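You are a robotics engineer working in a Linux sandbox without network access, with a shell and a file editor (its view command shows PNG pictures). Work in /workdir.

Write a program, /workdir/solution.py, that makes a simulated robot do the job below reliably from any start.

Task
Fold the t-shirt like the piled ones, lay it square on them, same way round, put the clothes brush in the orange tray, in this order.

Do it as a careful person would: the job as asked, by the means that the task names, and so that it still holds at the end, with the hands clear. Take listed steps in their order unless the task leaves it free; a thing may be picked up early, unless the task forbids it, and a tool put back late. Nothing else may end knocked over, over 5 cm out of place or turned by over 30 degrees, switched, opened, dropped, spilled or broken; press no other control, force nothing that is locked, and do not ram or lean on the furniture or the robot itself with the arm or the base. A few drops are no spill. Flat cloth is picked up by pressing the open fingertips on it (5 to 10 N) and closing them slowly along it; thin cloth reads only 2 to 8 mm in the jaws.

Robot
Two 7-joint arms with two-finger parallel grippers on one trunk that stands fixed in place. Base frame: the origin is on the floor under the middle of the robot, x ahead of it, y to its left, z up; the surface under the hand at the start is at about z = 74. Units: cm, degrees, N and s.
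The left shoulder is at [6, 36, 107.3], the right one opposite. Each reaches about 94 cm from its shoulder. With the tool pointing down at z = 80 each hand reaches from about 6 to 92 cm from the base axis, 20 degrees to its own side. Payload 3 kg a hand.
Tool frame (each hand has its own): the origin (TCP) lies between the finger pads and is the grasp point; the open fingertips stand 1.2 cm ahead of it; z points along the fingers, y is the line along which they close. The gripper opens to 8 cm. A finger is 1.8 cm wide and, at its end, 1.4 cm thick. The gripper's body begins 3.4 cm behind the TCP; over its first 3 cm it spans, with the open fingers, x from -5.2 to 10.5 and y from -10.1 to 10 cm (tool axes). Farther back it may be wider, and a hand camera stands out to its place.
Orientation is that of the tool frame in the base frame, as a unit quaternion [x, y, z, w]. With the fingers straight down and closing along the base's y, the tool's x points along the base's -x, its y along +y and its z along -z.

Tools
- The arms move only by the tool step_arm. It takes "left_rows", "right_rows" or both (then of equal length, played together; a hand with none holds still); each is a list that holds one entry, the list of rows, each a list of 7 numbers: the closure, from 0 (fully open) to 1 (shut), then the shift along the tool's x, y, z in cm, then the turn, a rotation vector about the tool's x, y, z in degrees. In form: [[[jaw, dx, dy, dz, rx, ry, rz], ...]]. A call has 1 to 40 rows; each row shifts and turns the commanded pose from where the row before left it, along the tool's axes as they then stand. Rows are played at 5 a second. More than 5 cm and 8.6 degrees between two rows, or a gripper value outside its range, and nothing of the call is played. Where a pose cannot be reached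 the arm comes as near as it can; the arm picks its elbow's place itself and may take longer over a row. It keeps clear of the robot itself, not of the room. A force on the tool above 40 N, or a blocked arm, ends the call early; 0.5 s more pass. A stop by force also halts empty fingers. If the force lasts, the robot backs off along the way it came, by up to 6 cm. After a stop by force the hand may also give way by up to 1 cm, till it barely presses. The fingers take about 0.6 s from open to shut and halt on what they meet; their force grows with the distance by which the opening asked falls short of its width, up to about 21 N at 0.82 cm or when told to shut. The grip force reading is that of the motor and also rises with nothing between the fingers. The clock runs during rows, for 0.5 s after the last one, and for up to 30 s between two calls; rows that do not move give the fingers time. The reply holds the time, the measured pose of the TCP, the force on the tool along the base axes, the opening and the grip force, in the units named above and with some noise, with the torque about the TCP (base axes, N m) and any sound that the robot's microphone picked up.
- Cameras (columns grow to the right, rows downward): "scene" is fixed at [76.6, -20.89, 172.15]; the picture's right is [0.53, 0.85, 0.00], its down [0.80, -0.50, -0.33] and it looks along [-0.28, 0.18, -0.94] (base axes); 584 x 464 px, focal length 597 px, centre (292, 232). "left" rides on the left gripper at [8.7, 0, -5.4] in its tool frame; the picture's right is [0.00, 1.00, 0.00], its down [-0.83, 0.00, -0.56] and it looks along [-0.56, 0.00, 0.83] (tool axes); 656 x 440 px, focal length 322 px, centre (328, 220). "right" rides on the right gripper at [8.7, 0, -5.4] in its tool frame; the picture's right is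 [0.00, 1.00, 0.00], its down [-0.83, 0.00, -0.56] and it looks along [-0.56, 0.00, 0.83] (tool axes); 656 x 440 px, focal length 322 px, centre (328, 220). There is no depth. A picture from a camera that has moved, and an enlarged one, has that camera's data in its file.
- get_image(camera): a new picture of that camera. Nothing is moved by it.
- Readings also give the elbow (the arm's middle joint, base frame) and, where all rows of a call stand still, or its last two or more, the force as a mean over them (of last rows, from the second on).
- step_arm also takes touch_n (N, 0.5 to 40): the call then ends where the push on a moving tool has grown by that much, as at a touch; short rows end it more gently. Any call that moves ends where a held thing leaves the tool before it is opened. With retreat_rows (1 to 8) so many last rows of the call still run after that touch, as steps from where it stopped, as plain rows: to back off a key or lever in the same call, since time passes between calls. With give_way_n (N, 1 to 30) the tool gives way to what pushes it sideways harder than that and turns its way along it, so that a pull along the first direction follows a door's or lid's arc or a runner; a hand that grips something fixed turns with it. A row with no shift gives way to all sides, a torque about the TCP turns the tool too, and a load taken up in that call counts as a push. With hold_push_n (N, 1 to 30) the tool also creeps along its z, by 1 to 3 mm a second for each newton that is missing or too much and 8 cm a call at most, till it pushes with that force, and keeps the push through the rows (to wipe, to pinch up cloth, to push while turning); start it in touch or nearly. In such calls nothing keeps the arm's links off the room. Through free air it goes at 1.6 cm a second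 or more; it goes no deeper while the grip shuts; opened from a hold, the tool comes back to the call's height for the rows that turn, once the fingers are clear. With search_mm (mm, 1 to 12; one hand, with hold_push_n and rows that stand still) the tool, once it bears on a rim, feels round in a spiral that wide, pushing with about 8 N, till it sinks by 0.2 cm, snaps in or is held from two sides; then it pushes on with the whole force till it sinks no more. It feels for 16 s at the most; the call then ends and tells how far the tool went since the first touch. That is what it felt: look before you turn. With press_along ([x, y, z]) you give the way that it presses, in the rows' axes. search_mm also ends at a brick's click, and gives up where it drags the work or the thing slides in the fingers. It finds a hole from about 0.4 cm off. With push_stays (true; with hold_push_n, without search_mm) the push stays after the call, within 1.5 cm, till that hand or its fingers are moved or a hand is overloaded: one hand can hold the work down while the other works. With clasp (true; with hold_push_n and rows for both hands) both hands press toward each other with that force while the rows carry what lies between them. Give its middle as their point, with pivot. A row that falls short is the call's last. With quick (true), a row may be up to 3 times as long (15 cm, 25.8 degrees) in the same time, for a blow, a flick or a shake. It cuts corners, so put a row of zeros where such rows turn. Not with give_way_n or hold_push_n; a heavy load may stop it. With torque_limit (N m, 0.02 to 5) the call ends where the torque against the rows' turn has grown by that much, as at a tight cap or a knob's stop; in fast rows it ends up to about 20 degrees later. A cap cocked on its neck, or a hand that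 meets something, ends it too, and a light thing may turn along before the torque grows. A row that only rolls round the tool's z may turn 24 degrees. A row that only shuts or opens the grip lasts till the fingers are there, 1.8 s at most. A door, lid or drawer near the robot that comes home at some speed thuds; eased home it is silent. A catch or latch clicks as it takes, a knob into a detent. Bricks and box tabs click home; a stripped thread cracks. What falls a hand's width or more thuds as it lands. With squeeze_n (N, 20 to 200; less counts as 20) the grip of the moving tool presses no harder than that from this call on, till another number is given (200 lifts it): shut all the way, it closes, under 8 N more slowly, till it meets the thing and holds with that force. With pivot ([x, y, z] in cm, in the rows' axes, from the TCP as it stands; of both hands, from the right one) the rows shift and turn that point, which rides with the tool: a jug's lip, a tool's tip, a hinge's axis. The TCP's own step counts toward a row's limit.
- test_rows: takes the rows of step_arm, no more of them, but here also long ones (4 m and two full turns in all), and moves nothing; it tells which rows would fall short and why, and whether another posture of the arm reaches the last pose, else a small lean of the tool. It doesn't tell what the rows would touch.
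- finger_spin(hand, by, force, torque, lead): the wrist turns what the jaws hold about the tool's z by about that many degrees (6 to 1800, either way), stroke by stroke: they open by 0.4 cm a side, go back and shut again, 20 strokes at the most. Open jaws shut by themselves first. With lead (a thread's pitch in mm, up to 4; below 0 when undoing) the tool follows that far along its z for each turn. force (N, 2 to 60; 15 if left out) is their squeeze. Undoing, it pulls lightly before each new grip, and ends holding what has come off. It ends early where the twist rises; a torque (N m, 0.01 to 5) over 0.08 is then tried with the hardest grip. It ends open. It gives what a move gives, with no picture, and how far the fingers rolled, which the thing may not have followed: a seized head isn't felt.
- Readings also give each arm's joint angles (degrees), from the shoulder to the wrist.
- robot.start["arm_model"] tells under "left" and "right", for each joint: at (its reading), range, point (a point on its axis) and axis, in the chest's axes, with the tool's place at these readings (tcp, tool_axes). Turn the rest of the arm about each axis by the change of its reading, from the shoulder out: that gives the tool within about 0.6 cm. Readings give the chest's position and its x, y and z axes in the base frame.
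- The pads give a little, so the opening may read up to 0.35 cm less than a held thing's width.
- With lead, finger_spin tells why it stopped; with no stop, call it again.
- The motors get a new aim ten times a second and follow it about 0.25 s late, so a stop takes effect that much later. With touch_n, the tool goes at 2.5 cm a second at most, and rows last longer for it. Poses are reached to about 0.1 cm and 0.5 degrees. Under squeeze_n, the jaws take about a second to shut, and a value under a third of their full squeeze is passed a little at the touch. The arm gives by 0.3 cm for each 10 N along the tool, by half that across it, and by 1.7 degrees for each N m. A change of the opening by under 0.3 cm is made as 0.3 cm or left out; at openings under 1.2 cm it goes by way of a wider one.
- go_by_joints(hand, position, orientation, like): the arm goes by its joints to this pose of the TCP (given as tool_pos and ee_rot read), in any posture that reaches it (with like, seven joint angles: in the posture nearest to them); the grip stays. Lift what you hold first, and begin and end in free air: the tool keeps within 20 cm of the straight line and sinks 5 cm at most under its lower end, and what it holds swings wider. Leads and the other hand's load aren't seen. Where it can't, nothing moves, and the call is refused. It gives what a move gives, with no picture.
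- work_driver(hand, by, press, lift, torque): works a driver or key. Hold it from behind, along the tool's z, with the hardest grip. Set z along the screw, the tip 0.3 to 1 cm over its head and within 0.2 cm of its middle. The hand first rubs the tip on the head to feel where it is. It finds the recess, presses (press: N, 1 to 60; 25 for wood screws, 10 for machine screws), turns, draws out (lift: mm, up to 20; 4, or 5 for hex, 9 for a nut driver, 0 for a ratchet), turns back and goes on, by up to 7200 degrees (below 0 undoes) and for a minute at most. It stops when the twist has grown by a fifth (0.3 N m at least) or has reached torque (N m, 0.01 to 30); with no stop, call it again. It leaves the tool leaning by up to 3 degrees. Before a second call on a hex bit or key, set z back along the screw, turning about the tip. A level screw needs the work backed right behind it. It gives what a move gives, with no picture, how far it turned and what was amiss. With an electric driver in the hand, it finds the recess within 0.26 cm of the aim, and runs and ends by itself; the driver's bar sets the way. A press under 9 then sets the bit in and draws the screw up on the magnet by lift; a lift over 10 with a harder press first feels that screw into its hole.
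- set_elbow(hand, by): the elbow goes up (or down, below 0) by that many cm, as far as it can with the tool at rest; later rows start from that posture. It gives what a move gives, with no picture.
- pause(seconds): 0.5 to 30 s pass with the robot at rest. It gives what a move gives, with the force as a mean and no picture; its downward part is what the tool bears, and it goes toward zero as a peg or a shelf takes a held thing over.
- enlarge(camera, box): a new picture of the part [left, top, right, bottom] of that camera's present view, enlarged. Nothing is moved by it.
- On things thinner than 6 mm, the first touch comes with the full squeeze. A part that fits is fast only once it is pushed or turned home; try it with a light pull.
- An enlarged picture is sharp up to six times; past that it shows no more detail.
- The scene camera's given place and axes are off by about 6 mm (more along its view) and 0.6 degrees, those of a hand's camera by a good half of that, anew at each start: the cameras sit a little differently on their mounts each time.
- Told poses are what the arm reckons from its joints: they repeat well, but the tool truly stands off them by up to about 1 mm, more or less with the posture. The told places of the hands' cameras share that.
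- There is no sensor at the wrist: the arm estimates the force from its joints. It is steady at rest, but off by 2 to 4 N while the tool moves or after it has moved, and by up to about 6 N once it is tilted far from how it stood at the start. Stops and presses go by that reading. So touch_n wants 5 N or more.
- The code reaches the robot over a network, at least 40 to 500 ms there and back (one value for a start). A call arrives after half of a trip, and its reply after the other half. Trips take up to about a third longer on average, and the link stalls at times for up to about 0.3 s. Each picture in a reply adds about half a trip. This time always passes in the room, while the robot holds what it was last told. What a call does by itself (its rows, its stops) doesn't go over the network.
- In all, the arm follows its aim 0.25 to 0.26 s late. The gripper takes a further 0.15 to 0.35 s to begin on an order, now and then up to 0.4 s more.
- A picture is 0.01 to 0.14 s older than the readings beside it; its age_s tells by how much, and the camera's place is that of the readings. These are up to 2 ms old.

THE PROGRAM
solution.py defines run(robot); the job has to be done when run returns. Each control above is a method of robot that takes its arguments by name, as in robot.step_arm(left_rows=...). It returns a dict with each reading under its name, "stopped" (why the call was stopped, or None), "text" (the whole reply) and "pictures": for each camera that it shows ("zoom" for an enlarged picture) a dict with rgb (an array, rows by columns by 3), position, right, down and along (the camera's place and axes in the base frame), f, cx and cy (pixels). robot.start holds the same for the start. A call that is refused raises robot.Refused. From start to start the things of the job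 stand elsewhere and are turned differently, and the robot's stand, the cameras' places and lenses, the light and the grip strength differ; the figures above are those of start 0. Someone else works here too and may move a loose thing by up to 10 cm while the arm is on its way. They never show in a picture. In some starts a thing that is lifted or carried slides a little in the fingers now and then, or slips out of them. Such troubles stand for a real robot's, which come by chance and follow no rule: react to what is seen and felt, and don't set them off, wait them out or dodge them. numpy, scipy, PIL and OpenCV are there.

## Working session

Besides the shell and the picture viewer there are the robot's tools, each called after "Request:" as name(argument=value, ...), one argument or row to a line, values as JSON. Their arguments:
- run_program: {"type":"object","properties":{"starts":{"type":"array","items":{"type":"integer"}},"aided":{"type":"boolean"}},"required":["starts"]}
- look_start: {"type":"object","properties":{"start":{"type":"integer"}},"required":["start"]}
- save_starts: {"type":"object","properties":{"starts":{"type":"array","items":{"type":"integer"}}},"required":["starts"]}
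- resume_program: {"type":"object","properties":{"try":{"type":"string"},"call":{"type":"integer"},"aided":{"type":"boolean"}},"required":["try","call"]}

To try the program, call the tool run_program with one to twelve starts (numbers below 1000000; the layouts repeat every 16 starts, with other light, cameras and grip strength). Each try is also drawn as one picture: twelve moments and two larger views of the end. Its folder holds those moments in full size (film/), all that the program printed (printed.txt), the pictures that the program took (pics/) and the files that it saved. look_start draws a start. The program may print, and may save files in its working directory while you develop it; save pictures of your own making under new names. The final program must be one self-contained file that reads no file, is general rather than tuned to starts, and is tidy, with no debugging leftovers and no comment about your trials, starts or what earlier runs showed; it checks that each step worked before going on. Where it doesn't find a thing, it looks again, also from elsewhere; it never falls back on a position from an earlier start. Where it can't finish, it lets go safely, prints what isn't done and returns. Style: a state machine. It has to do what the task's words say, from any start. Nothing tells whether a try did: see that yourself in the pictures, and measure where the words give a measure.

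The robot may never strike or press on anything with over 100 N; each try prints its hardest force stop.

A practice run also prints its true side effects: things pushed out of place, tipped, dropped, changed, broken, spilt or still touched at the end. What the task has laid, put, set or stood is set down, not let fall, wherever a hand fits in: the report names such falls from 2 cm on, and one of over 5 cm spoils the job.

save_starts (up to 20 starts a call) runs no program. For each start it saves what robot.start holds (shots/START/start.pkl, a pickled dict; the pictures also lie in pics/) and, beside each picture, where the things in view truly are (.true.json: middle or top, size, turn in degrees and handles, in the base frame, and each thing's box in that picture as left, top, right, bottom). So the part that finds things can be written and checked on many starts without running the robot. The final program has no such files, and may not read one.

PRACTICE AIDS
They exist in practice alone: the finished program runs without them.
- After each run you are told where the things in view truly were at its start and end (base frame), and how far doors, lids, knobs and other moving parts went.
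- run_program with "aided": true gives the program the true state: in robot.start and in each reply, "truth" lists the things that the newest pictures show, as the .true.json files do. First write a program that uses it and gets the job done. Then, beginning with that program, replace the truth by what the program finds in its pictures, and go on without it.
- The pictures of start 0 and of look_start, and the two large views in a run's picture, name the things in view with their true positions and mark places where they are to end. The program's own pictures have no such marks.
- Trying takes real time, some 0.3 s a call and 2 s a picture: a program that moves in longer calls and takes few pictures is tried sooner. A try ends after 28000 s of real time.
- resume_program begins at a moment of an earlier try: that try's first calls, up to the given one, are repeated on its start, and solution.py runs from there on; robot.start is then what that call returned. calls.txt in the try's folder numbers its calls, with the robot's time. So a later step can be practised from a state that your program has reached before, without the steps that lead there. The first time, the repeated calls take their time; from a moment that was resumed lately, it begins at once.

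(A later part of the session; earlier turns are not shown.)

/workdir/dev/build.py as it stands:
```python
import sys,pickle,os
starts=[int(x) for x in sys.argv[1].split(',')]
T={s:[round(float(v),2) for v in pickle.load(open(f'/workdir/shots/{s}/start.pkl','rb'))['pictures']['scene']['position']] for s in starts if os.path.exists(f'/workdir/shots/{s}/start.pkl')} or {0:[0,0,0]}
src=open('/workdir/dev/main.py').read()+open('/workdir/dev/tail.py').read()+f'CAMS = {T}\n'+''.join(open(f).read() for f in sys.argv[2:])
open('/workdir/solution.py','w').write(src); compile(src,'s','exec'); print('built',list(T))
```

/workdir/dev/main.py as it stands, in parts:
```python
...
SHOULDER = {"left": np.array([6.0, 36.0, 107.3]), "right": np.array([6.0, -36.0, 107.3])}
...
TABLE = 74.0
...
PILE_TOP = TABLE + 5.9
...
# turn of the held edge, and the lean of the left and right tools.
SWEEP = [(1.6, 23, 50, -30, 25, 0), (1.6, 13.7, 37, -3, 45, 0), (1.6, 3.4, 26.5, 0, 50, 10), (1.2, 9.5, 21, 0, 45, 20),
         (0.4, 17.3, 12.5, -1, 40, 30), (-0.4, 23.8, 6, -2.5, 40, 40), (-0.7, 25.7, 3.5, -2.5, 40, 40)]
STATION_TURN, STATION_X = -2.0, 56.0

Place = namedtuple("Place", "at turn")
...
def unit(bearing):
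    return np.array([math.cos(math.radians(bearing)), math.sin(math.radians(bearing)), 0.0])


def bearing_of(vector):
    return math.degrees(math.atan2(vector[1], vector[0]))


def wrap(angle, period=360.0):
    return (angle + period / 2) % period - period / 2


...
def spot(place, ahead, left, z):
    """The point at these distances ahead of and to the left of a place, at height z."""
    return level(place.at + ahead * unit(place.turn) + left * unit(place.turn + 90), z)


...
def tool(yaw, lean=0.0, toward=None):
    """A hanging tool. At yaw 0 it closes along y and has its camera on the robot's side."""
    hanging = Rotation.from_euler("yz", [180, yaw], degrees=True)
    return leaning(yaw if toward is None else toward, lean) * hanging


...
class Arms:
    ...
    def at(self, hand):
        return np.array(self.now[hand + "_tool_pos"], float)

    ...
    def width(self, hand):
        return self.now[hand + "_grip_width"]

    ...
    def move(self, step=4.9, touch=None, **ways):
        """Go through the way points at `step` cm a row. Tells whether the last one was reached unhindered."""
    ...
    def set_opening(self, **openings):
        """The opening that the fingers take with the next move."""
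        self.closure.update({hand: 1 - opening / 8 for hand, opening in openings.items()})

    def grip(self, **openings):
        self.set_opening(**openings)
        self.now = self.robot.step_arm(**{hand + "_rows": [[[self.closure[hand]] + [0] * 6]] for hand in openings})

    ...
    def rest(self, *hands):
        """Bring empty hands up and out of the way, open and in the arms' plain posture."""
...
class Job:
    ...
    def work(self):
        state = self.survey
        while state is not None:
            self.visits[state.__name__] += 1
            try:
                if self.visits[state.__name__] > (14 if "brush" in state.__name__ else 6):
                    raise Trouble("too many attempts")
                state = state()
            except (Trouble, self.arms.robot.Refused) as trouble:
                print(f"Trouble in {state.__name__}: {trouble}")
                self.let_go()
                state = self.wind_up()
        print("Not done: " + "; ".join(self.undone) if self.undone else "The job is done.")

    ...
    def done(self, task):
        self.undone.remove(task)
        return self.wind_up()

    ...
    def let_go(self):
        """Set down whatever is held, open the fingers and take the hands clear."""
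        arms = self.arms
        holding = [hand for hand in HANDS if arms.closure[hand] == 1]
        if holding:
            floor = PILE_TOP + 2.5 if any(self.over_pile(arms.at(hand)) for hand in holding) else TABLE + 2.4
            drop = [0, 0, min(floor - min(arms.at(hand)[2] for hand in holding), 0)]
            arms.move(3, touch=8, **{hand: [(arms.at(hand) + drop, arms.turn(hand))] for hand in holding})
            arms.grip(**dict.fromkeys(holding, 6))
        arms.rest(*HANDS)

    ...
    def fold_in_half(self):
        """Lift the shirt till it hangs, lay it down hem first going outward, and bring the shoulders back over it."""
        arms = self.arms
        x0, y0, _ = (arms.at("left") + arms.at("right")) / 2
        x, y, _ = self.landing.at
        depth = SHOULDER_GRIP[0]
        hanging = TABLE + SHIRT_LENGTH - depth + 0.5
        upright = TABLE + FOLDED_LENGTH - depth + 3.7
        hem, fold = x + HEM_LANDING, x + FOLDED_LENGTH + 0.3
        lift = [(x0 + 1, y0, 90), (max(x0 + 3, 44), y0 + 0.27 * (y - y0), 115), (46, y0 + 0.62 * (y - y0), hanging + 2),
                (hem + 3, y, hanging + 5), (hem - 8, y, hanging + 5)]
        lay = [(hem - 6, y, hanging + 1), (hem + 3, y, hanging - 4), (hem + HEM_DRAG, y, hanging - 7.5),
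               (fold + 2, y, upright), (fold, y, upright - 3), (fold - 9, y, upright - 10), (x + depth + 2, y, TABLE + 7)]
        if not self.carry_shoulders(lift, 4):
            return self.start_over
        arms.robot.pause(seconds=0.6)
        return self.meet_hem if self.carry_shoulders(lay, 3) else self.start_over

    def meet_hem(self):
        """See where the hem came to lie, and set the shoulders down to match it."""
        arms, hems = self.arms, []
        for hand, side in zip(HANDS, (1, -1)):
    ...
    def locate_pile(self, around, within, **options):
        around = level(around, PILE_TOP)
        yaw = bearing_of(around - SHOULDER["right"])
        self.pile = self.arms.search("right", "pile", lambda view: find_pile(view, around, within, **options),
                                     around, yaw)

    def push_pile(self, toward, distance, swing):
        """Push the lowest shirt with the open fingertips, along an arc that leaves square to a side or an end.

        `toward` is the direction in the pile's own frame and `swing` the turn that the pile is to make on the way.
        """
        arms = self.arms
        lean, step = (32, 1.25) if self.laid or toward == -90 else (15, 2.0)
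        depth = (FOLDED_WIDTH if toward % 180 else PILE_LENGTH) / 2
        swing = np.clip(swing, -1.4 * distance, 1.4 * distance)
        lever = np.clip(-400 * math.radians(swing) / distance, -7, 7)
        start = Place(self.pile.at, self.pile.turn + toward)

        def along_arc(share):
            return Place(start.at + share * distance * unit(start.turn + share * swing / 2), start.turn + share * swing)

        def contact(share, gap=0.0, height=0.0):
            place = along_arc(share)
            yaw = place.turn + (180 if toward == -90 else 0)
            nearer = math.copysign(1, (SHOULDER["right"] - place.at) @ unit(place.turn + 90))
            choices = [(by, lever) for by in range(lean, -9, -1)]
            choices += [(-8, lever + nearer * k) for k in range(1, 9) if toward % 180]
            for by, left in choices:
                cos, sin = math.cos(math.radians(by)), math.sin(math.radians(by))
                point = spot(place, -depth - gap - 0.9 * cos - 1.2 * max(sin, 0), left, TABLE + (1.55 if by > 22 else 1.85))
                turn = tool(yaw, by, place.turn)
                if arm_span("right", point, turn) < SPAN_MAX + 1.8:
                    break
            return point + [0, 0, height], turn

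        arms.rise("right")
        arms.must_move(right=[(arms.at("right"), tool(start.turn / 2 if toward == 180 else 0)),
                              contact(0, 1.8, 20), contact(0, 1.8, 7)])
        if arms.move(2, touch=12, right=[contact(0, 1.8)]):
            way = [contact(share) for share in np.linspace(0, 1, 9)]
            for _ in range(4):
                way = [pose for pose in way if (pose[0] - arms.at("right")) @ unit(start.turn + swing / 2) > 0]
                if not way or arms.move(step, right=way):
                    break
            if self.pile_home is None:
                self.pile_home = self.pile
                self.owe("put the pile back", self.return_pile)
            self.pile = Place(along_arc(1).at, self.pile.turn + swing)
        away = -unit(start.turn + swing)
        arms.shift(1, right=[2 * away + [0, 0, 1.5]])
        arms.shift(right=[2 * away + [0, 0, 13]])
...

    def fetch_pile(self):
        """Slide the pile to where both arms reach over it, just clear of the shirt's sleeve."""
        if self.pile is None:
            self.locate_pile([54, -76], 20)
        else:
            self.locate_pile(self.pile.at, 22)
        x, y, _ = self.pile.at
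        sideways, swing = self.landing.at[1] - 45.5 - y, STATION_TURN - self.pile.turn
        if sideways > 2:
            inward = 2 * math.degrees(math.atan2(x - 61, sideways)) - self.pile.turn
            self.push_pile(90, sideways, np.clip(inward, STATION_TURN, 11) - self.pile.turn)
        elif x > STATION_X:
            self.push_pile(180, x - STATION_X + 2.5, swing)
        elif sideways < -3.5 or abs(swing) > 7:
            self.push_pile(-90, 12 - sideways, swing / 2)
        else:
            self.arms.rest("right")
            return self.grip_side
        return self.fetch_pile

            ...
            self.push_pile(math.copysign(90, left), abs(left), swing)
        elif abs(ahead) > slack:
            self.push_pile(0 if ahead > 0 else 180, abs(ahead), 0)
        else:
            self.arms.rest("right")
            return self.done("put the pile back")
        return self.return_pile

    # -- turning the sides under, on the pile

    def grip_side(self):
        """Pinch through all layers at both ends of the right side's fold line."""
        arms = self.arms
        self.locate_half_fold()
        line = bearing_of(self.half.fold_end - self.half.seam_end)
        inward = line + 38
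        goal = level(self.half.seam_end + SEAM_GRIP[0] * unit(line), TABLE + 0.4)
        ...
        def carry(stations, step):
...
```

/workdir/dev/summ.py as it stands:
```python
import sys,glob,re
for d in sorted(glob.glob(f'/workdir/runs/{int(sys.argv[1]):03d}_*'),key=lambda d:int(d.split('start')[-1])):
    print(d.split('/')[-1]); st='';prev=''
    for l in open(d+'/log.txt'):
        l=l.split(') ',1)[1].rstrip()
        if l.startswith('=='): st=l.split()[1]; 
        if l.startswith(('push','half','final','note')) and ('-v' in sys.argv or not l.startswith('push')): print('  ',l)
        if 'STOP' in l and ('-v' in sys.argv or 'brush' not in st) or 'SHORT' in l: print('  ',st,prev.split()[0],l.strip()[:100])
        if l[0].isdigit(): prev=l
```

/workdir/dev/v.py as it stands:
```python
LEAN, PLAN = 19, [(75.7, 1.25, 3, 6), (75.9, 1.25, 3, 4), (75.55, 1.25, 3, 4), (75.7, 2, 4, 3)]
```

```bash
cd /workdir; sed -n '/== fetch_pile/,/== grip_side/p' runs/057_start0/log.txt | sed -E 's/^\([0-9]+\) //; s/l:\[[^]]*\] F=[^ ]+ w=[^ ]+ j=\[[^]]*\] //' | cut -c1-100 | grep -v go_b; grep -h "push from" runs/057_start*/log.txt | sed -E 's/^\([0-9]+\) push from //' | paste -sd' ' | fold -w 200; sed -n '/== lay_on_pile/,/== pat_flat/p' runs/057_start1/log.txt | cut -c1-230
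```

```text
== fetch_pile after call 50
51 step 88.4 r:[50.0,-72.7,125.1] F=0.7 w=7.99 j=[-24,11,-19,77,3,102,-2]
push from [56.2, -85.3] 8.3 [90.0, 49.4, -10.3]
53 step 93.6 r:[51.2,-103.3,82.9] F=-0.5 w=7.99 j=[-52,65,-6,54,3,54,-154]
54 step 97.3 r:[51.3,-103.2,76.1] F=0.5 w=7.99 j=[-53,73,-6,48,2,51,-154]
   STOP stopped in row 4 (right hand): the force on the tool changed by as much as was asked; the co
55 step 99.0 r:[51.1,-105.1,77.6] F=0.8 w=7.99 j=[-58,82,4,31,-8,61,-152]
56 step 100.1 r:[51.2,-105.7,82.0] F=0.0 w=7.99 j=[-57,80,3,27,-7,66,-153]
   SHORT right hand out of reach, approached as far as the arm can: row 2 (row 2: the arm is stretch
57 step 101.5 r:[51.0,-105.6,96.8] F=0.1 w=7.99 j=[-56,69,-2,26,-2,78,-154]
   SHORT right hand out of reach, approached as far as the arm can: row 4 (row 4: the arm is stretch
== fetch_pile after call 58
59 step 108.1 r:[48.7,-77.8,126.1] F=1.8 w=7.99 j=[-26,12,-21,76,4,96,-3]
push from [56.4, -85.5] 8.1 [90.0, 49.6, -10.1]
61 step 113.4 r:[50.4,-103.8,82.9] F=0.7 w=7.99 j=[-53,65,-6,54,1,54,-154]
62 step 117.0 r:[50.5,-103.5,76.0] F=-0.3 w=7.99 j=[-54,73,-5,49,1,51,-154]
   STOP stopped in row 4 (right hand): the force on the tool changed by as much as was asked; the co
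63 step 118.2 r:[50.4,-105.4,77.6] F=0.7 w=7.99 j=[-55,81,-4,32,1,60,-154]
64 step 119.3 r:[50.2,-106.6,86.3] F=0.3 w=7.99 j=[-56,78,-4,25,1,70,-155]
   SHORT right hand out of reach, approached as far as the arm can: row 3 (row 3: the arm is stretch
65 step 120.5 r:[50.0,-106.3,94.1] F=-0.2 w=7.99 j=[-56,68,-2,32,-1,73,-155]
   SHORT right hand out of reach, approached as far as the arm can: row 3 (row 3: the arm is stretch
== fetch_pile after call 66
67 step 127.3 r:[48.8,-78.2,126.0] F=1.6 w=7.99 j=[-27,13,-21,74,4,97,-3]
push from [56.3, -85.3] 8.1 [90.0, 49.4, -10.1]
69 step 132.7 r:[51.5,-103.2,82.8] F=-0.4 w=7.99 j=[-53,65,-5,54,1,54,-153]
70 step 136.0 r:[51.4,-103.2,76.0] F=5.4 w=7.99 j=[-53,74,-5,47,1,52,-153]
71 step 143.4 r:[51.6,-51.5,75.7] F=1.6 w=7.99 j=[-32,29,11,134,21,24,-129]
72 step 144.6 r:[51.6,-53.4,77.2] F=0.6 w=7.99 j=[-34,27,11,133,20,27,-130]
73 step 145.7 r:[51.6,-55.5,90.2] F=0.7 w=7.99 j=[-36,10,9,133,17,45,-127]
74 step 146.7 r:[51.6,-55.5,98.0] F=0.6 w=7.99 j=[-36,1,8,130,16,56,-125]
== fetch_pile after call 75
76 step 151.8 r:[57.0,-36.0,123.8] F=0.9 w=7.99 j=[-3,6,3,84,0,110,0]
== grip_side after call 78
[56.2, -85.3] 8.3 [90.0, 49.4, -10.3] [56.4, -85.5] 8.1 [90.0, 49.6, -10.1] [56.3, -85.3] 8.1 [90.0, 49.4, -10.1] [54.7, -34.0] -1.6 [-90.0, 51.3, 9.8] [59.1, -82.6] 10.9 [180.0, 3.2, 0.0] [48.9, -72.
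2] 12.0 [90.0, 37.2, -14.0] [45.2, -36.1] 3.7 [-90.0, 36.4, 8.3] [52.4, -66.5] -2.6 [90.0, 31.5, 0.6] [53.8, -36.5] 1.0 [-90.0, 30.0, -3.6] [43.2, -68.5] -14.8 [90.0, 33.5, 12.8] [48.4, -35.5] 2.8 [-9
0.0, 33.4, -17.5] [44.8, -65.2] -13.2 [-90.0, 3.6, -1.6] [57.1, -74.2] -5.2 [90.0, 39.2, 3.2] [59.8, -34.6] -0.0 [180.0, 6.3, -2.0] [52.3, -34.2] 0.3 [-90.0, 39.8, -5.5] [51.3, -73.1] -2.0 [0.0, 5.9, 
0.0] [59.9, -77.4] 2.7 [90.0, 42.4, -4.7] [59.5, -34.2] -0.9 [180.0, 6.0, -1.1] [54.8, -33.2] -2.7 [-90.0, 44.2, 5.3] [54.4, -75.8] 2.0 [0.0, 5.4, 0.0] [58.9, -72.5] 1.7 [90.0, 37.5, -3.7] [59.0, -34.
9] -0.4 [180.0, 5.5, -1.6] [52.7, -33.8] -2.9 [-90.0, 38.6, 4.5] [53.0, -71.0] 1.5 [0.0, 5.9, 0.0] [54.6, -76.8] 1.5 [90.0, 41.8, -3.5] [53.9, -34.5] 0.6 [-90.0, 42.3, 1.0] [56.7, -78.3] 2.0 [90.0, 43
.3, -4.0] [57.0, -35.2] -0.2 [180.0, 3.5, -1.8] [53.4, -35.3] -2.8 [-90.0, 43.0, 4.8] [53.0, -78.1] 2.6 [0.0, 3.7, 0.0] [64.6, -75.5] -5.3 [90.0, 40.5, 16.3] [65.3, -33.4] 11.0 [180.0, 11.8, -13.0] [5
2.4, -33.1] -4.1 [-90.0, 41.2, -1.3] [49.7, -72.7] -5.7 [0.0, 15.2, 0.0] [56.5, -82.4] 3.1 [90.0, 47.4, -5.1] [56.3, -35.2] 1.5 [-90.0, 47.2, 1.6] [58.3, -72.1] 11.7 [90.0, 37.1, -13.7] [54.4, -35.1] 
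0.7 [-90.0, 37.2, 11.1]
(909) == lay_on_pile after call 69
(909) half 36.8 pile [45.3, -35.3] -0.2
(1024) 70 step 142.6 l:[56.9,16.7,132.6] F=-3.0 w=0.68 j=[-4,0,23,81,4,97,-135] r:[56.9,-10.6,132.5] F=-1.7 w=0.48 j=[64,8,-43,74,10,100,-10]
(1043) 71 paus 143.9 l:[56.9,16.7,132.6] F=-2.6 w=0.68 j=[-4,0,23,81,4,97,-136] r:[56.9,-10.7,132.5] F=-1.7 w=0.48 j=[64,8,-43,74,10,100,-10]
(1150) 72 step 150.1 l:[30.8,-45.4,105.9] F=-0.6 w=0.68 j=[53,43,25,81,-5,11,3] r:[58.2,-46.9,106.5] F=-0.2 w=0.48 j=[48,-1,-57,120,-13,64,-124]
(1172) 73 step 151.4 l:[30.2,-42.1,102.7] F=-1.8 w=0.7 j=[51,39,25,91,-5,7,3] r:[57.9,-41.8,102.2] F=0.9 w=0.48 j=[51,1,-52,125,-20,59,-113]
(1172)    SHORT left hand out of reach, approached as far as the arm can: row 3 (row 3: the arm would meet the other arm; short by 1.0 cm and 1.0 degrees)
(1186) 74 step 152.3 l:[30.2,-41.9,102.5] F=-3.5 w=0.7 j=[51,39,26,92,-5,7,3] r:[57.7,-40.4,100.7] F=1.4 w=0.48 j=[52,3,-51,126,-21,58,-110]
(1186)    SHORT left hand out of reach, approached as far as the arm can: row 1 (row 1: the arm would meet the other arm; short by 2.1 cm and 1.0 degrees)
(1278) 75 step 156.8 l:[28.1,-23.3,83.6] F=0.5 w=0.7 j=[8,58,54,114,-117,14,78] r:[56.1,-24.3,83.3] F=0.8 w=0.48 j=[58,34,-36,120,-18,55,-84]
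(1333) 76 step 159.6 l:[28.9,-23.2,83.5] F=-2.0 w=3.54 j=[7,58,54,114,-117,14,79] r:[55.6,-24.4,83.1] F=0.5 w=3.48 j=[58,34,-36,120,-18,55,-84]
(1355) 77 step 162.1 l:[27.2,-19.4,94.2] F=-0.9 w=3.54 j=[-3,38,62,128,-91,6,64] r:[56.8,-20.5,94.1] F=0.2 w=3.48 j=[63,24,-39,114,-20,70,-86]
(1356) 78 step 163.0 l:[27.2,-19.4,98.0] F=0.3 w=3.54 j=[-10,36,70,131,-77,8,51] r:[56.8,-20.6,98.0] F=-2.3 w=3.48 j=[64,20,-39,113,-22,75,-87]
(1360) 79 go_b 166.8 l:[46.0,36.0,106.0] F=0.2 w=3.54 j=[0,-25,0,146,0,59,0] r:[56.8,-20.5,98.0] F=-2.2 w=3.48 j=[64,20,-39,113,-22,75,-87]
(1364) 80 go_b 169.7 l:[46.0,36.0,106.0] F=-0.5 w=3.54 j=[0,-25,0,146,0,59,0] r:[46.0,-40.0,106.0] F=-1.7 w=3.48 j=[-5,-25,0,146,0,59,-6]
(1364) == pat_flat after call 80
```

```bash
cd /workdir; cp dev/main.py dev/main_v5.py; python3 - <<'E'
s=open('dev/main.py').read()
def rep(a,b):
    global s
    assert s.count(a)==1,(s.count(a),a); s=s.replace(a,b)
rep("""        lean, step = (32, 1.25) if self.laid or toward == -90 else (15, 2.0)
""","""        lean = 25 if self.laid or toward == -90 else 15
""")
rep("""                point = spot(place, -depth - gap - 0.9 * cos - 1.2 * max(sin, 0), left, TABLE + (1.55 if by > 22 else 1.85))
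                turn = tool(yaw, by, place.turn)
""","""                point = spot(place, -depth - gap - 0.9 * cos - 1.2 * max(sin, 0), left, TABLE + 1.7 + max(-by, 0) / 16)
                turn = tool(min(yaw, 205 + bearing_of(point - SHOULDER["right"])), by, place.turn)
""")
rep("arms.move(step, right=way):","arms.move(1.6, right=way):")
a=s.index("    def fetch_pile(self):"); b=s.index("    # -- turning the sides under")
s=s[:a]+'''    def steer_pile(self, goal, play):
        """Push the pile sideways: half way along an S-curve to a far goal, or in one arc to a near one."""
        way, turn = goal.at - self.pile.at, self.pile.turn
        toward = math.copysign(90, way[1])
        straight = wrap(bearing_of(way) - toward)
        if abs(way[1]) > 28:
            self.push_pile(toward, np.linalg.norm(way) / 2, 2 * straight - (turn + goal.turn) / 2 - turn)
        else:
            final = np.clip(2 * straight - turn, goal.turn - play, goal.turn + play)
            self.push_pile(toward, abs(way[1]) / math.cos(math.radians(turn + final) / 2), final - turn)

    def fetch_pile(self):
        """Slide the pile to where both arms reach over it, just clear of the shirt's sleeve."""
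        if self.pile is None:
            self.locate_pile([54, -76], 20)
        else:
            self.locate_pile(self.pile.at, 22)
        x, y, _ = self.pile.at
        station = Place(np.array([np.clip(x, *STATION_X), self.landing.at[1] - 45.5, 0]), STATION_TURN)
        sideways, swing = station.at[1] - y, station.turn - self.pile.turn
        if sideways > 2:
            self.steer_pile(station, 3)
        elif x > STATION_X[1] + 2:
            self.push_pile(180, x - station.at[0], swing)
        elif sideways < -3.5 or abs(swing) > 7:
            self.push_pile(-90, 12 - sideways, swing / 2)
        else:
            self.arms.rest("right")
            return self.grip_side
        return self.fetch_pile

    def return_pile(self):
        self.locate_pile(self.pile.at, 22, top=PILE_TOP + 1.2, least=0.4)
        miss = self.pile_home.at - self.pile.at
        ahead, left = miss @ unit(self.pile.turn), miss @ unit(self.pile.turn + 90)
        if np.linalg.norm(miss) < 2.6:
            self.arms.rest("right")
            return self.done("put the pile back")
        if abs(left) > min(abs(ahead), 4):
            self.steer_pile(self.pile_home, 7)
        else:
            self.push_pile(0 if ahead > 0 else 180, abs(ahead), 0)
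        return self.return_pile

'''+s[b:]
rep("STATION_TURN, STATION_X = -2.0, 56.0","STATION_TURN, STATION_X = -2.0, (51.5, 54.5)")
rep("""SWEEP = [(1.6, 23, 50, -30, 25, 0), (1.6, 13.7, 37, -3, 45, 0), (1.6, 3.4, 26.5, 0, 50, 10), (1.2, 9.5, 21, 0, 45, 20),
         (0.4, 17.3, 12.5, -1, 40, 30), (-0.4, 23.8, 6, -2.5, 40, 40), (-0.7, 25.7, 3.5, -2.5, 40, 40)]""",
"""SWEEP = [(2.0, 23, 50, -30, 25, 0), (2.0, 15, 45, 0, 45, 0), (2.0, 13, 37, 0, 45, 0), (2.0, 3, 26.5, 0, 50, 10),
         (1.6, 9.5, 21, 0, 45, 20), (0.8, 17.3, 12.5, -1, 40, 30), (0, 23.8, 6, -2.5, 40, 40), (-0.3, 25.9, 3.5, -2.5, 40, 40)]""")
rep("""        arms.robot.pause(seconds=0.6)
        carry([((56, -8, 133), 300, 10, 0)] + sweep[:3], 3)
        carry(sweep[3:], 2.5)
        arms.grip(left=3.5, right=3.5)
        self.laid = True
""","""        arms.now = arms.robot.set_elbow(hand="right", by=10)
        carry([((56, -8, 133), 300, 10, 0)] + sweep[:2], 3)
        arms.robot.pause(seconds=1.5)
        carry(sweep[2:4], 2.5)
        carry(sweep[4:], 2.5)
        arms.grip(left=3.5, right=3.5)
        self.laid = True
        arms.set_opening(left=7, right=7)
""")
rep("""            drop = [0, 0, min(floor - min(arms.at(hand)[2] for hand in holding), 0)]
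            arms.move(3, touch=8, **{hand: [(arms.at(hand) + drop, arms.turn(hand))] for hand in holding})
            arms.grip(**dict.fromkeys(holding, 6))
""","""            drop = min(arms.at(hand)[2] for hand in holding) - floor
            if drop > 0:
                arms.move(3, touch=8, **{hand: [(arms.at(hand) - [0, 0, drop], arms.turn(hand))] for hand in holding})
            arms.grip(**{hand: min(arms.width(hand) + 3, 8) for hand in holding})
            arms.set_opening(**dict.fromkeys(holding, 8))
""")
rep("""(14 if "brush" in state.__name__ else 6)""","""(14 if "brush" in state.__name__ else 8)""")
open('dev/main.py','w').write(s)
E
echo 'STOP_AT = None' > dev/v.py; python3 dev/build.py 0,1,2,3,4,5,6,7,8,9,10,11,12,13,14,15 dev/v.py
```

```text
built [0, 1, 2, 3, 4, 5, 6, 7, 8, 9, 10, 11, 12, 13, 14, 15]
```

Request:
run_program(
  starts=[0,1,2,3,5,7,9,11,12,13,14,15],
  aided=true,
)

```text
start 0: the program ran to its end; ended at 301 s after 141 calls; force stops 0; side effects: none; picture: runs/066_start0/film.png
truly, at the start (base frame, cm): purple t-shirt middle [63.6, -33.6, 75.1], its own corners (two of the hem, then the upper outer ends) [[61.9, -19.8, 77.4], [93.6, -29.3, 74.2], [54.4, -3.1, 74.1], [64.2, -67.0, 74.1]], the middle of its top edge [42.0, -39.3, 74.2], 53% lying open; clothes brush middle [58.6, 3.2, 75.8], turned 172.0 degrees; crew tray top [77.0, 10.0, 74.4], turned -90.0 degrees; orange tray middle [77.0, 10.0, 75.7], turned -90.0 degrees
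truly, at the end (base frame, cm): purple t-shirt middle [50.4, -85.3, 82.2], its own corners (two of the hem, then the upper outer ends) [[42.2, -81.1, 80.0], [49.3, -85.9, 80.0], [54.2, -86.8, 80.0], [62.2, -79.9, 80.0]], the middle of its top edge [69.4, -81.6, 81.4], 17% lying open; clothes brush middle [77.9, 10.2, 76.2], turned 90.0 degrees; crew tray top [77.6, 10.0, 74.4], turned -90.0 degrees
hems [7.1 5.9]
edge 5.1
Trouble in lay_on_pile: the t-shirt could not be carried to the pile
Not done: fold the t-shirt neatly and lay it square on the pile

start 1: the program ran to its end; ended at 115 s after 67 calls; force stops 0; side effects: none; picture: runs/066_start1/film.png
truly, at the start (base frame, cm): purple t-shirt middle [48.0, -17.5, 75.1], its own corners (two of the hem, then the upper outer ends) [[46.2, -3.7, 77.4], [77.9, -13.1, 74.2], [38.7, 12.9, 74.1], [48.8, -50.9, 74.1]], the middle of its top edge [26.4, -23.4, 74.2], 53% lying open; clothes brush middle [41.1, 28.7, 75.8], turned 164.0 degrees; crew tray top [62.0, 25.0, 74.4], turned -90.0 degrees; orange tray middle [62.0, 25.0, 75.7], turned -90.0 degrees
truly, at the end (base frame, cm): purple t-shirt middle [47.9, -17.3, 75.1], its own corners (two of the hem, then the upper outer ends) [[46.2, -3.6, 77.4], [77.9, -13.0, 74.2], [38.4, 12.3, 74.1], [47.0, -50.4, 74.1]], the middle of its top edge [27.0, -22.5, 74.2], 51% lying open; clothes brush middle [62.3, 25.3, 76.2], turned 90.0 degrees; crew tray top [62.3, 24.9, 74.4], turned -90.0 degrees; orange tray middle [62.3, 24.9, 75.7], turned -90.0 degrees; folded purple t-shirt middle [48.8, -72.3, 78.9], turned -78.0 degrees; folded purple t-shirt middle [48.7, -71.7, 76.9], turned -77.0 degrees
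Trouble in grip_shoulders: the controller broke the call off; the robot may have moved
Not done: fold the t-shirt neatly and lay it square on the pile

start 2: the program ran to its end; ended at 306 s after 157 calls; force stops 0; side effects: none; picture: runs/066_start2/film.png
truly, at the start (base frame, cm): purple t-shirt middle [61.8, -19.4, 75.1], its own corners (two of the hem, then the upper outer ends) [[60.0, -5.6, 77.4], [91.7, -15.1, 74.2], [52.6, 11.1, 74.1], [62.4, -52.8, 74.1]], the middle of its top edge [40.2, -25.2, 74.2], 53% lying open; clothes brush middle [63.0, 28.0, 75.8], turned -25.0 degrees; crew tray top [77.0, 25.0, 74.4], turned -90.0 degrees
truly, at the end (base frame, cm): purple t-shirt middle [56.3, -72.5, 81.3], its own corners (two of the hem, then the upper outer ends) [[67.1, -72.4, 80.0], [65.2, -71.6, 80.0], [61.8, -75.5, 80.0], [61.9, -75.6, 82.6]], the middle of its top edge [75.2, -74.7, 80.0], 28% lying open; clothes brush middle [76.1, 25.1, 76.2], turned -90.0 degrees; crew tray top [76.6, 25.0, 74.4], turned -90.0 degrees; folded purple t-shirt middle [59.5, -72.1, 78.9], turned -98.0 degrees; orange tray middle [76.6, 25.0, 75.7], turned -90.0 degrees
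hems [4.8 4.4]
edge 5.0
check 0.5 [ 0.9 -0.7]
The job is done.

start 3: the program ran to its end; ended at 278 s after 132 calls; force stops 0; side effects: none; picture: runs/066_start3/film.png
truly, at the start (base frame, cm): purple t-shirt middle [63.1, -28.2, 75.1], its own corners (two of the hem, then the upper outer ends) [[61.2, -14.4, 77.4], [93.0, -23.7, 74.2], [53.7, 2.2, 74.1], [64.0, -61.6, 74.1]], the middle of its top edge [41.5, -34.2, 74.2], 53% lying open; clothes brush middle [47.3, 12.5, 75.8], turned -86.0 degrees; crew tray top [77.0, 15.0, 74.4], turned -90.0 degrees; orange tray middle [77.0, 15.0, 75.7], turned -90.0 degrees
truly, at the end (base frame, cm): purple t-shirt middle [55.1, -78.3, 82.4], its own corners (two of the hem, then the upper outer ends) [[67.3, -83.2, 80.9], [65.9, -75.9, 80.1], [57.5, -81.4, 80.0], [64.8, -75.1, 80.6]], the middle of its top edge [70.7, -89.6, 80.1], 17% lying open; clothes brush middle [77.2, 15.1, 76.2], turned -90.0 degrees; crew tray top [77.1, 15.0, 74.4], turned -90.0 degrees
hems [7.1 7.2]
edge 4.9
Trouble in lay_on_pile: the t-shirt could not be carried to the pile
Not done: fold the t-shirt neatly and lay it square on the pile

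start 5: the program ran to its end; ended at 288 s after 132 calls; force stops 0; side effects: none; picture: runs/066_start5/film.png
truly, at the start (base frame, cm): purple t-shirt middle [51.8, -19.4, 75.1], its own corners (two of the hem, then the upper outer ends) [[50.1, -5.6, 77.4], [81.7, -15.1, 74.2], [42.6, 11.1, 74.1], [52.4, -52.8, 74.1]], the middle of its top edge [30.2, -25.2, 74.2], 53% lying open; clothes brush middle [55.6, 33.0, 75.8], turned 79.0 degrees; crew tray top [67.0, 25.0, 74.4], turned -90.0 degrees; orange tray middle [67.0, 25.0, 75.7], turned -90.0 degrees
truly, at the end (base frame, cm): purple t-shirt middle [45.7, -70.5, 82.3], its own corners (two of the hem, then the upper outer ends) [[56.8, -68.3, 81.8], [55.3, -67.9, 80.0], [50.2, -72.1, 80.0], [53.3, -64.5, 80.1]], the middle of its top edge [64.0, -68.8, 81.3], 16% lying open; clothes brush middle [67.1, 24.9, 76.2], turned 90.0 degrees; crew tray top [67.1, 25.0, 74.4], turned -90.0 degrees; orange tray middle [67.1, 25.0, 75.7], turned -90.0 degrees; folded purple t-shirt middle [46.6, -69.9, 78.9], turned -86.0 degrees; folded purple t-shirt middle [46.7, -69.3, 76.9], turned -85.0 degrees; folded purple t-shirt middle [46.2, -69.7, 75.0], turned -87.0 degrees
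hems [5.4 5.8]
edge 5.0
Trouble in lay_on_pile: the t-shirt could not be carried to the pile
Not done: fold the t-shirt neatly and lay it square on the pile

start 7: the program ran to its end; ended at 355 s after 175 calls; force stops 0; side effects: none; picture: runs/066_start7/film.png
truly, at the start (base frame, cm): purple t-shirt middle [61.8, -24.4, 75.1], its own corners (two of the hem, then the upper outer ends) [[60.1, -10.6, 77.4], [91.7, -20.1, 74.2], [52.6, 6.1, 74.1], [62.4, -57.8, 74.1]], the middle of its top edge [40.2, -30.2, 74.2], 53% lying open; clothes brush middle [60.7, 17.6, 75.8], turned -176.0 degrees; crew tray top [77.0, 20.0, 74.4], turned -90.0 degrees; orange tray middle [77.0, 20.0, 75.7], turned -90.0 degrees
truly, at the end (base frame, cm): purple t-shirt middle [64.4, -74.8, 81.2], its own corners (two of the hem, then the upper outer ends) [[78.4, -72.6, 80.0], [77.1, -77.1, 80.0], [69.2, -78.2, 80.0], [70.0, -79.1, 82.5]], the middle of its top edge [82.5, -75.0, 80.0], 27% lying open; clothes brush middle [78.1, 20.1, 76.2], turned -90.0 degrees; crew tray top [77.8, 19.9, 74.4], turned -90.0 degrees
hems [2.9 2.3]
edge 4.3
check 0.5 [-0.1  0.2]
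The job is done.

start 9: the program ran to its end; ended at 353 s after 157 calls; force stops 0; side effects: none; picture: runs/066_start9/film.png
truly, at the start (base frame, cm): purple t-shirt middle [56.8, -19.4, 75.1], its own corners (two of the hem, then the upper outer ends) [[55.0, -5.6, 77.4], [86.7, -15.1, 74.2], [47.6, 11.1, 74.1], [57.4, -52.8, 74.1]], the middle of its top edge [35.2, -25.2, 74.2], 53% lying open; clothes brush middle [55.2, 24.8, 75.8], turned 75.0 degrees; crew tray top [72.0, 25.0, 74.4], turned -90.0 degrees; orange tray middle [72.0, 25.0, 75.7], turned -90.0 degrees
truly, at the end (base frame, cm): purple t-shirt middle [55.7, -73.0, 81.3], its own corners (two of the hem, then the upper outer ends) [[66.3, -67.5, 80.0], [65.2, -69.3, 80.1], [62.0, -73.1, 80.0], [62.3, -74.7, 81.5]], the middle of its top edge [74.2, -69.5, 80.0], 27% lying open; clothes brush middle [73.0, 25.3, 76.2], turned 90.0 degrees; crew tray top [72.6, 24.9, 74.4], turned -90.0 degrees; orange tray middle [72.6, 24.9, 75.7], turned -90.0 degrees; folded purple t-shirt middle [58.1, -71.9, 78.9], turned -81.0 degrees; folded purple t-shirt middle [58.1, -71.3, 76.9], turned -80.0 degrees
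hems [4.4 4.5]
edge 4.3
check 0.1 [ 1.4 -0.9]
The job is done.

start 11: the program ran to its end; ended at 342 s after 178 calls; force stops 0; side effects: none; picture: runs/066_start11/film.png
truly, at the start (base frame, cm): purple t-shirt middle [46.8, -24.4, 75.1], its own corners (two of the hem, then the upper outer ends) [[45.0, -10.6, 77.4], [76.7, -20.1, 74.2], [37.6, 6.1, 74.1], [47.4, -57.8, 74.1]], the middle of its top edge [25.2, -30.2, 74.2], 53% lying open; clothes brush middle [38.0, 24.7, 75.8], turned 9.0 degrees; crew tray top [62.0, 20.0, 74.4], turned -90.0 degrees; orange tray middle [62.0, 20.0, 75.7], turned -90.0 degrees
truly, at the end (base frame, cm): purple t-shirt middle [48.2, -77.3, 81.3], its own corners (two of the hem, then the upper outer ends) [[60.3, -75.7, 80.3], [57.0, -76.2, 81.0], [53.9, -81.2, 80.0], [56.0, -80.0, 81.9]], the middle of its top edge [67.5, -78.3, 80.0], 27% lying open; clothes brush middle [60.5, 19.9, 76.2], turned 89.0 degrees; crew tray top [61.1, 19.9, 74.4], turned -90.0 degrees; orange tray middle [61.1, 19.9, 75.7], turned -90.0 degrees
hems [6.2 6.2]
edge 4.5
check 0.5 [0.4 0.1]
The job is done.

start 12: the program ran to its end; ended at 304 s after 141 calls; force stops 0; side effects: none; picture: runs/066_start12/film.png
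truly, at the start (base frame, cm): purple t-shirt middle [51.8, -34.4, 75.1], its own corners (two of the hem, then the upper outer ends) [[50.1, -20.6, 77.4], [81.7, -30.1, 74.2], [42.6, -3.9, 74.1], [52.4, -67.8, 74.1]], the middle of its top edge [30.2, -40.2, 74.2], 53% lying open; clothes brush middle [38.6, 11.5, 75.8], turned -23.0 degrees; crew tray top [67.0, 10.0, 74.4], turned -90.0 degrees; orange tray middle [67.0, 10.0, 75.7], turned -90.0 degrees
truly, at the end (base frame, cm): clothes brush middle [66.9, 9.4, 76.2], turned -90.0 degrees; crew tray top [67.1, 10.0, 74.4], turned -90.0 degrees
hems [7.3 5.6]
edge 4.9
Trouble in lay_on_pile: the t-shirt could not be carried to the pile
Not done: fold the t-shirt neatly and lay it square on the pile

start 13: the program ran to its end; ended at 368 s after 174 calls; force stops 0; side effects: none; picture: runs/066_start13/film.png
truly, at the start (base frame, cm): purple t-shirt middle [46.8, -14.4, 75.1], its own corners (two of the hem, then the upper outer ends) [[45.1, -0.6, 77.4], [76.7, -10.1, 74.2], [37.6, 16.1, 74.1], [47.4, -47.8, 74.1]], the middle of its top edge [25.2, -20.2, 74.2], 53% lying open; clothes brush middle [28.9, 25.3, 75.8], turned -168.0 degrees; crew tray top [62.0, 30.0, 74.4], turned -90.0 degrees; orange tray middle [62.0, 30.0, 75.7], turned -90.0 degrees
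truly, at the end (base frame, cm): purple t-shirt middle [41.8, -68.9, 81.4], its own corners (two of the hem, then the upper outer ends) [[52.4, -65.8, 80.2], [52.1, -69.4, 80.0], [48.5, -72.1, 80.0], [48.0, -71.8, 82.2]], the middle of its top edge [60.2, -68.9, 80.0], 27% lying open; clothes brush middle [62.1, 30.2, 76.2], turned -90.0 degrees; crew tray top [62.1, 30.1, 74.4], turned -90.0 degrees; orange tray middle [62.1, 30.1, 75.7], turned -90.0 degrees; folded purple t-shirt middle [44.4, -68.4, 78.9], turned -94.0 degrees; folded purple t-shirt middle [44.5, -67.8, 76.9], turned -93.0 degrees; folded purple t-shirt middle [44.0, -68.3, 75.0], turned -96.0 degrees
hems [6.6 6.5]
edge 4.3
check 0.3 [ 0.8 -0.4]
The job is done.

start 14: the program ran to its end; ended at 271 s after 132 calls; force stops 0; side effects: none; picture: runs/066_start14/film.png
truly, at the start (base frame, cm): purple t-shirt middle [61.8, -24.4, 75.1], its own corners (two of the hem, then the upper outer ends) [[60.0, -10.6, 77.4], [91.7, -20.1, 74.2], [52.6, 6.1, 74.1], [62.4, -57.8, 74.1]], the middle of its top edge [40.2, -30.2, 74.2], 53% lying open; clothes brush middle [47.9, 17.1, 75.8], turned -75.0 degrees; crew tray top [77.0, 20.0, 74.4], turned -90.0 degrees; orange tray middle [77.0, 20.0, 75.7], turned -90.0 degrees
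truly, at the end (base frame, cm): purple t-shirt middle [57.5, -73.4, 82.3], its own corners (two of the hem, then the upper outer ends) [[70.1, -77.3, 82.0], [63.7, -70.0, 80.0], [60.6, -76.2, 80.0], [67.4, -68.5, 80.5]], the middle of its top edge [74.3, -82.8, 80.0], 18% lying open; clothes brush middle [76.7, 20.4, 76.2], turned -90.0 degrees; crew tray top [77.1, 20.1, 74.4], turned -90.0 degrees
hems [6.9 6.8]
edge 5.1
Trouble in lay_on_pile: the t-shirt could not be carried to the pile
Not done: fold the t-shirt neatly and lay it square on the pile

start 15: the program ran to its end; ended at 304 s after 132 calls; force stops 0; side effects: none; picture: runs/066_start15/film.png
truly, at the start (base frame, cm): purple t-shirt middle [62.5, -27.8, 75.1], its own corners (two of the hem, then the upper outer ends) [[60.8, -14.0, 77.4], [92.5, -23.6, 74.2], [53.4, 2.7, 74.3], [63.0, -61.2, 74.1]], the middle of its top edge [40.9, -33.5, 74.2], 53% lying open; clothes brush middle [56.6, 5.9, 75.8], turned -3.0 degrees; crew tray top [77.0, 15.0, 74.4], turned -90.0 degrees; orange tray middle [77.0, 15.0, 75.7], turned -90.0 degrees
truly, at the end (base frame, cm): purple t-shirt middle [55.8, -75.5, 82.2], its own corners (two of the hem, then the upper outer ends) [[68.8, -73.7, 80.5], [64.5, -73.9, 80.0], [57.5, -78.0, 80.0], [65.8, -72.3, 80.0]], the middle of its top edge [74.1, -79.3, 80.3], 18% lying open; clothes brush middle [77.5, 15.4, 76.2], turned -90.0 degrees; crew tray top [77.3, 15.0, 74.4], turned -90.0 degrees
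hems [7.7 7.8]
edge 5.1
Trouble in lay_on_pile: the t-shirt could not be carried to the pile
Not done: fold the t-shirt neatly and lay it square on the pile
```

```bash
cd /workdir/dev; python3 summ.py 66 | cut -c1-150; python3 tab.py 66; sed -n '/== lay_on_pile/,/== return_pile/p' ../runs/066_start14/log.txt | cut -c1-200 | head -9; sed -n '/== grip_shoulders/,/== return_tray/p' ../runs/066_start1/log.txt | cut -c1-200; grep -n -i -B3 -A3 "broke" ../runs/066_start1/*.txt | cut -c1-300 | head -30
```

```text
066_start0
   half 36.8 pile [55.5, -35.0] 3.6
   lay_on_pile 80 SHORT right hand out of reach, approached as far as the arm can: row 1
   lay_on_pile 81 SHORT left hand out of reach, approached as far as the arm can: row 19 (row 19: the arm would meet t
   lay_on_pile 82 STOP stopped in row 15 (left hand): the force on the tool changed by as much as was asked; the comma
066_start1
066_start2
   half 35.8 pile [53.7, -34.8] -0.5
   lay_on_pile 80 SHORT right hand out of reach, approached as far as the arm can: row 1
   final [59.4, -71.6] -6.3 home [58.9, -72.6] 1.6
066_start3
   half 37.0 pile [54.7, -33.9] 2.1
   lay_on_pile 80 SHORT right hand out of reach, approached as far as the arm can: row 1
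   lay_on_pile 81 SHORT left hand out of reach, approached as far as the arm can: row 21 (row 21: the arm would meet t
066_start5
   half 36.8 pile [51.9, -35.3] -3.4
   lay_on_pile 80 SHORT right hand out of reach, approached as far as the arm can: row 1
   lay_on_pile 81 SHORT left hand out of reach, approached as far as the arm can: row 21 (row 21: the arm would meet t
   lay_on_pile 82 STOP stopped in row 15 (left hand): the force on the tool changed by as much as was asked; the comma
066_start7
   fetch_pile 57 SHORT right hand out of reach, approached as far as the arm can: row 2 (row 2: the arm is stretched;
   fetch_pile 58 SHORT right hand out of reach, approached as far as the arm can: row 3 (row 3: the arm is stretched;
   half 35.7 pile [55.5, -34.0] -2.2
   lay_on_pile 89 SHORT right hand out of reach, approached as far as the arm can: row 1
   final [66.3, -74.0] -1.6 home [64.7, -75.5] -5.3
066_start9
   half 36.6 pile [54.0, -35.2] -3.2
   lay_on_pile 80 SHORT right hand out of reach, approached as far as the arm can: row 1
   final [58.3, -71.5] 10.1 home [58.3, -72.0] 11.7
066_start11
   half 36.7 pile [52.3, -35.0] -2.4
   lay_on_pile 101 SHORT right hand out of reach, approached as far as the arm can: row 1
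   final [51.1, -77.0] -4.4 home [51.6, -77.7] -3.1
066_start12
   half 37.0 pile [51.7, -37.0] -2.3
   lay_on_pile 89 SHORT right hand out of reach, approached as far as the arm can: row 1
   lay_on_pile 90 SHORT left hand out of reach, approached as far as the arm can: row 20 (row 20: the arm would meet t
066_start13
   half 37.0 pile [51.4, -35.3] -2.4
   lay_on_pile 97 SHORT right hand out of reach, approached as far as the arm can: row 1
   final [44.4, -68.4] -1.9 home [43.2, -68.5] -14.7
066_start14
   half 36.9 pile [53.7, -34.5] 1.3
   lay_on_pile 80 SHORT right hand out of reach, approached as far as the arm can: row 1
   lay_on_pile 81 SHORT left hand out of reach, approached as far as the arm can: row 21 (row 21: the arm would meet t
066_start15
   half 36.9 pile [54.1, -34.0] 3.8
   lay_on_pile 80 SHORT right hand out of reach, approached as far as the arm can: row 1
   lay_on_pile 81 SHORT left hand out of reach, approached as far as the arm can: row 19 (row 19: the arm would meet t
066_2   L 35.8 hem 7.4/7.5 dr 1.6 | print 0.9/-0.8 tilt -1.0 neck 15.9/-0.7 mid -3.1 top 84.4 | le 13.6/14.2 ri 13.3/13.7 fo 18.3/19.2 co 17.6
066_7   L 35.7 hem 5.7/4.5 dr 1.8 | print -0.1/0.3 tilt 0.7 neck 15.5/0.5 mid -2.5 top 84.1 | le 14.0/14.7 ri 13.3/13.4 fo 18.3/19.1 co 17.3
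066_9   L 36.6 hem 7.0/6.2 dr 1.8 | print 1.4/-0.8 tilt -0.8 neck 16.0/-0.2 mid -2.7 top 84.6 | le 14.0/14.5 ri 13.2/13.4 fo 18.1/18.8 co 18.0
066_11  L 36.7 hem 7.8/7.5 dr 1.6 | print 0.4/0.1 tilt 0.9 neck 15.9/0.9 mid -3.3 top 84.2 | le 14.2/14.8 ri 13.3/13.8 fo 18.6/19.2 co 18.0
066_13  L 37.0 hem 6.2/6.5 dr 1.6 | print 0.8/-0.3 tilt 0.4 neck 15.3/0.8 mid -3.0 top 85.1 | le 13.8/14.6 ri 13.3/13.5 fo 17.9/19.0 co 17.5
(1095) == lay_on_pile after call 78
(1095) half 36.9 pile [53.7, -34.5] 1.3
(1270) 79 step 151.8 l:[56.8,17.2,132.5] F=-1.0 w=0.66 j=[-5,-1,23,82,4,97,-136] r:[56.9,-10.6,132.5] F=-0.6 w=0.41 j=[42,6,-18,74,6,99,-8]
(1289) 80 set_ 152.6 l:[56.8,17.2,132.5] F=-0.6 w=0.66 j=[-5,0,23,82,4,97,-136] r:[56.9,-10.6,132.4] F=-0.6 w=0.41 j=[42,6,-18,74,6,99,-8]
(1289)    SHORT right hand out of reach, approached as far as the arm can: row 1
(1389) 81 step 157.4 l:[39.8,-31.2,125.7] F=-0.7 w=0.65 j=[30,19,37,85,9,42,-13] r:[67.3,-34.1,125.2] F=0.9 w=0.39 j=[16,16,-18,70,5,99,-124]
(1389)    SHORT left hand out of reach, approached as far as the arm can: row 21 (row 21: the arm would meet the other arm; short by 2.6 cm and 6.0 degrees)
(1673) 82 step 175.0 l:[40.0,-31.4,83.2] F=4.6 w=0.64 j=[34,54,33,101,6,-4,-28] r:[67.7,-34.1,82.5] F=3.1 w=0.4 j=[16,35,-14,108,12,43,-128]
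(1724) 83 step 177.1 l:[40.3,-31.3,83.3] F=0.6 w=3.6 j=[34,54,33,101,6,-5,-28] r:[67.5,-34.1,82.4] F=0.8 w=3.39 j=[15,35,-14,108,12,44,-128]
(86) == grip_shoulders after call 30
(87) 31 step 48.4 l:[46.0,36.0,106.0] F=0.7 w=7.94 j=[0,-25,0,146,0,59,0] r:[31.5,-23.6,117.9] F=-0.1 w=8.01 j=[4,-39,12,135,12,102,13]
(92) 33 step 51.5 l:[31.1,-0.9,88.1] F=-0.8 w=4.75 j=[22,4,33,148,-4,29,39] r:[35.2,-44.6,88.0] F=0.8 w=4.8 j=[-7,-14,-7,166,-18,40,-29]
(98) 36 step 53.5 l:[31.2,-0.9,77.3] F=0.0 w=4.75 j=[32,24,18,144,-28,15,56] r:[35.1,-44.7,77.5] F=-0.4 w=4.8 j=[-8,11,-9,163,-29,18,-19]
(138) 37 step 54.9 l:[31.1,-1.0,75.7] F=0.8 w=4.75 j=[35,26,15,143,-30,13,59] r:[35.1,-44.7,75.7] F=3.3 w=4.8 j=[-7,15,-10,162,-31,15,-16]
(738) 38 step 69.5 l:[31.1,-1.1,75.5] F=1.2 w=7.77 j=[36,26,14,143,-31,12,59] r:[35.2,-44.6,75.7] F=-0.2 w=7.81 j=[-8,15,-10,162,-31,14,-18]
(768) 39 step 71.2 l:[31.1,-1.1,97.9] F=-1.5 w=7.77 j=[22,-12,34,145,9,45,29] r:[35.2,-44.6,97.9] F=0.1 w=7.81 j=[-8,-31,-5,162,-13,60,-35]
(771) 40 go_b 73.0 l:[46.0,36.0,106.0] F=-1.1 w=7.77 j=[-1,-25,1,146,1,59,-1] r:[35.2,-44.6,97.9] F=-0.3 w=7.81 j=[-8,-31,-5,162,-13,60,-34]
(775) 41 go_b 74.5 l:[46.0,36.0,106.0] F=-0.8 w=7.77 j=[-1,-25,1,146,1,59,-1] r:[46.0,-40.0,106.0] F=-1.8 w=7.81 j=[-7,-25,1,146,1,59,-6]
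(775) == return_tray after call 41
../runs/066_start1/printed.txt:1:Trouble in grip_shoulders: the controller broke the call off; the robot may have moved
../runs/066_start1/printed.txt-2-Not done: fold the t-shirt neatly and lay it square on the pile
```

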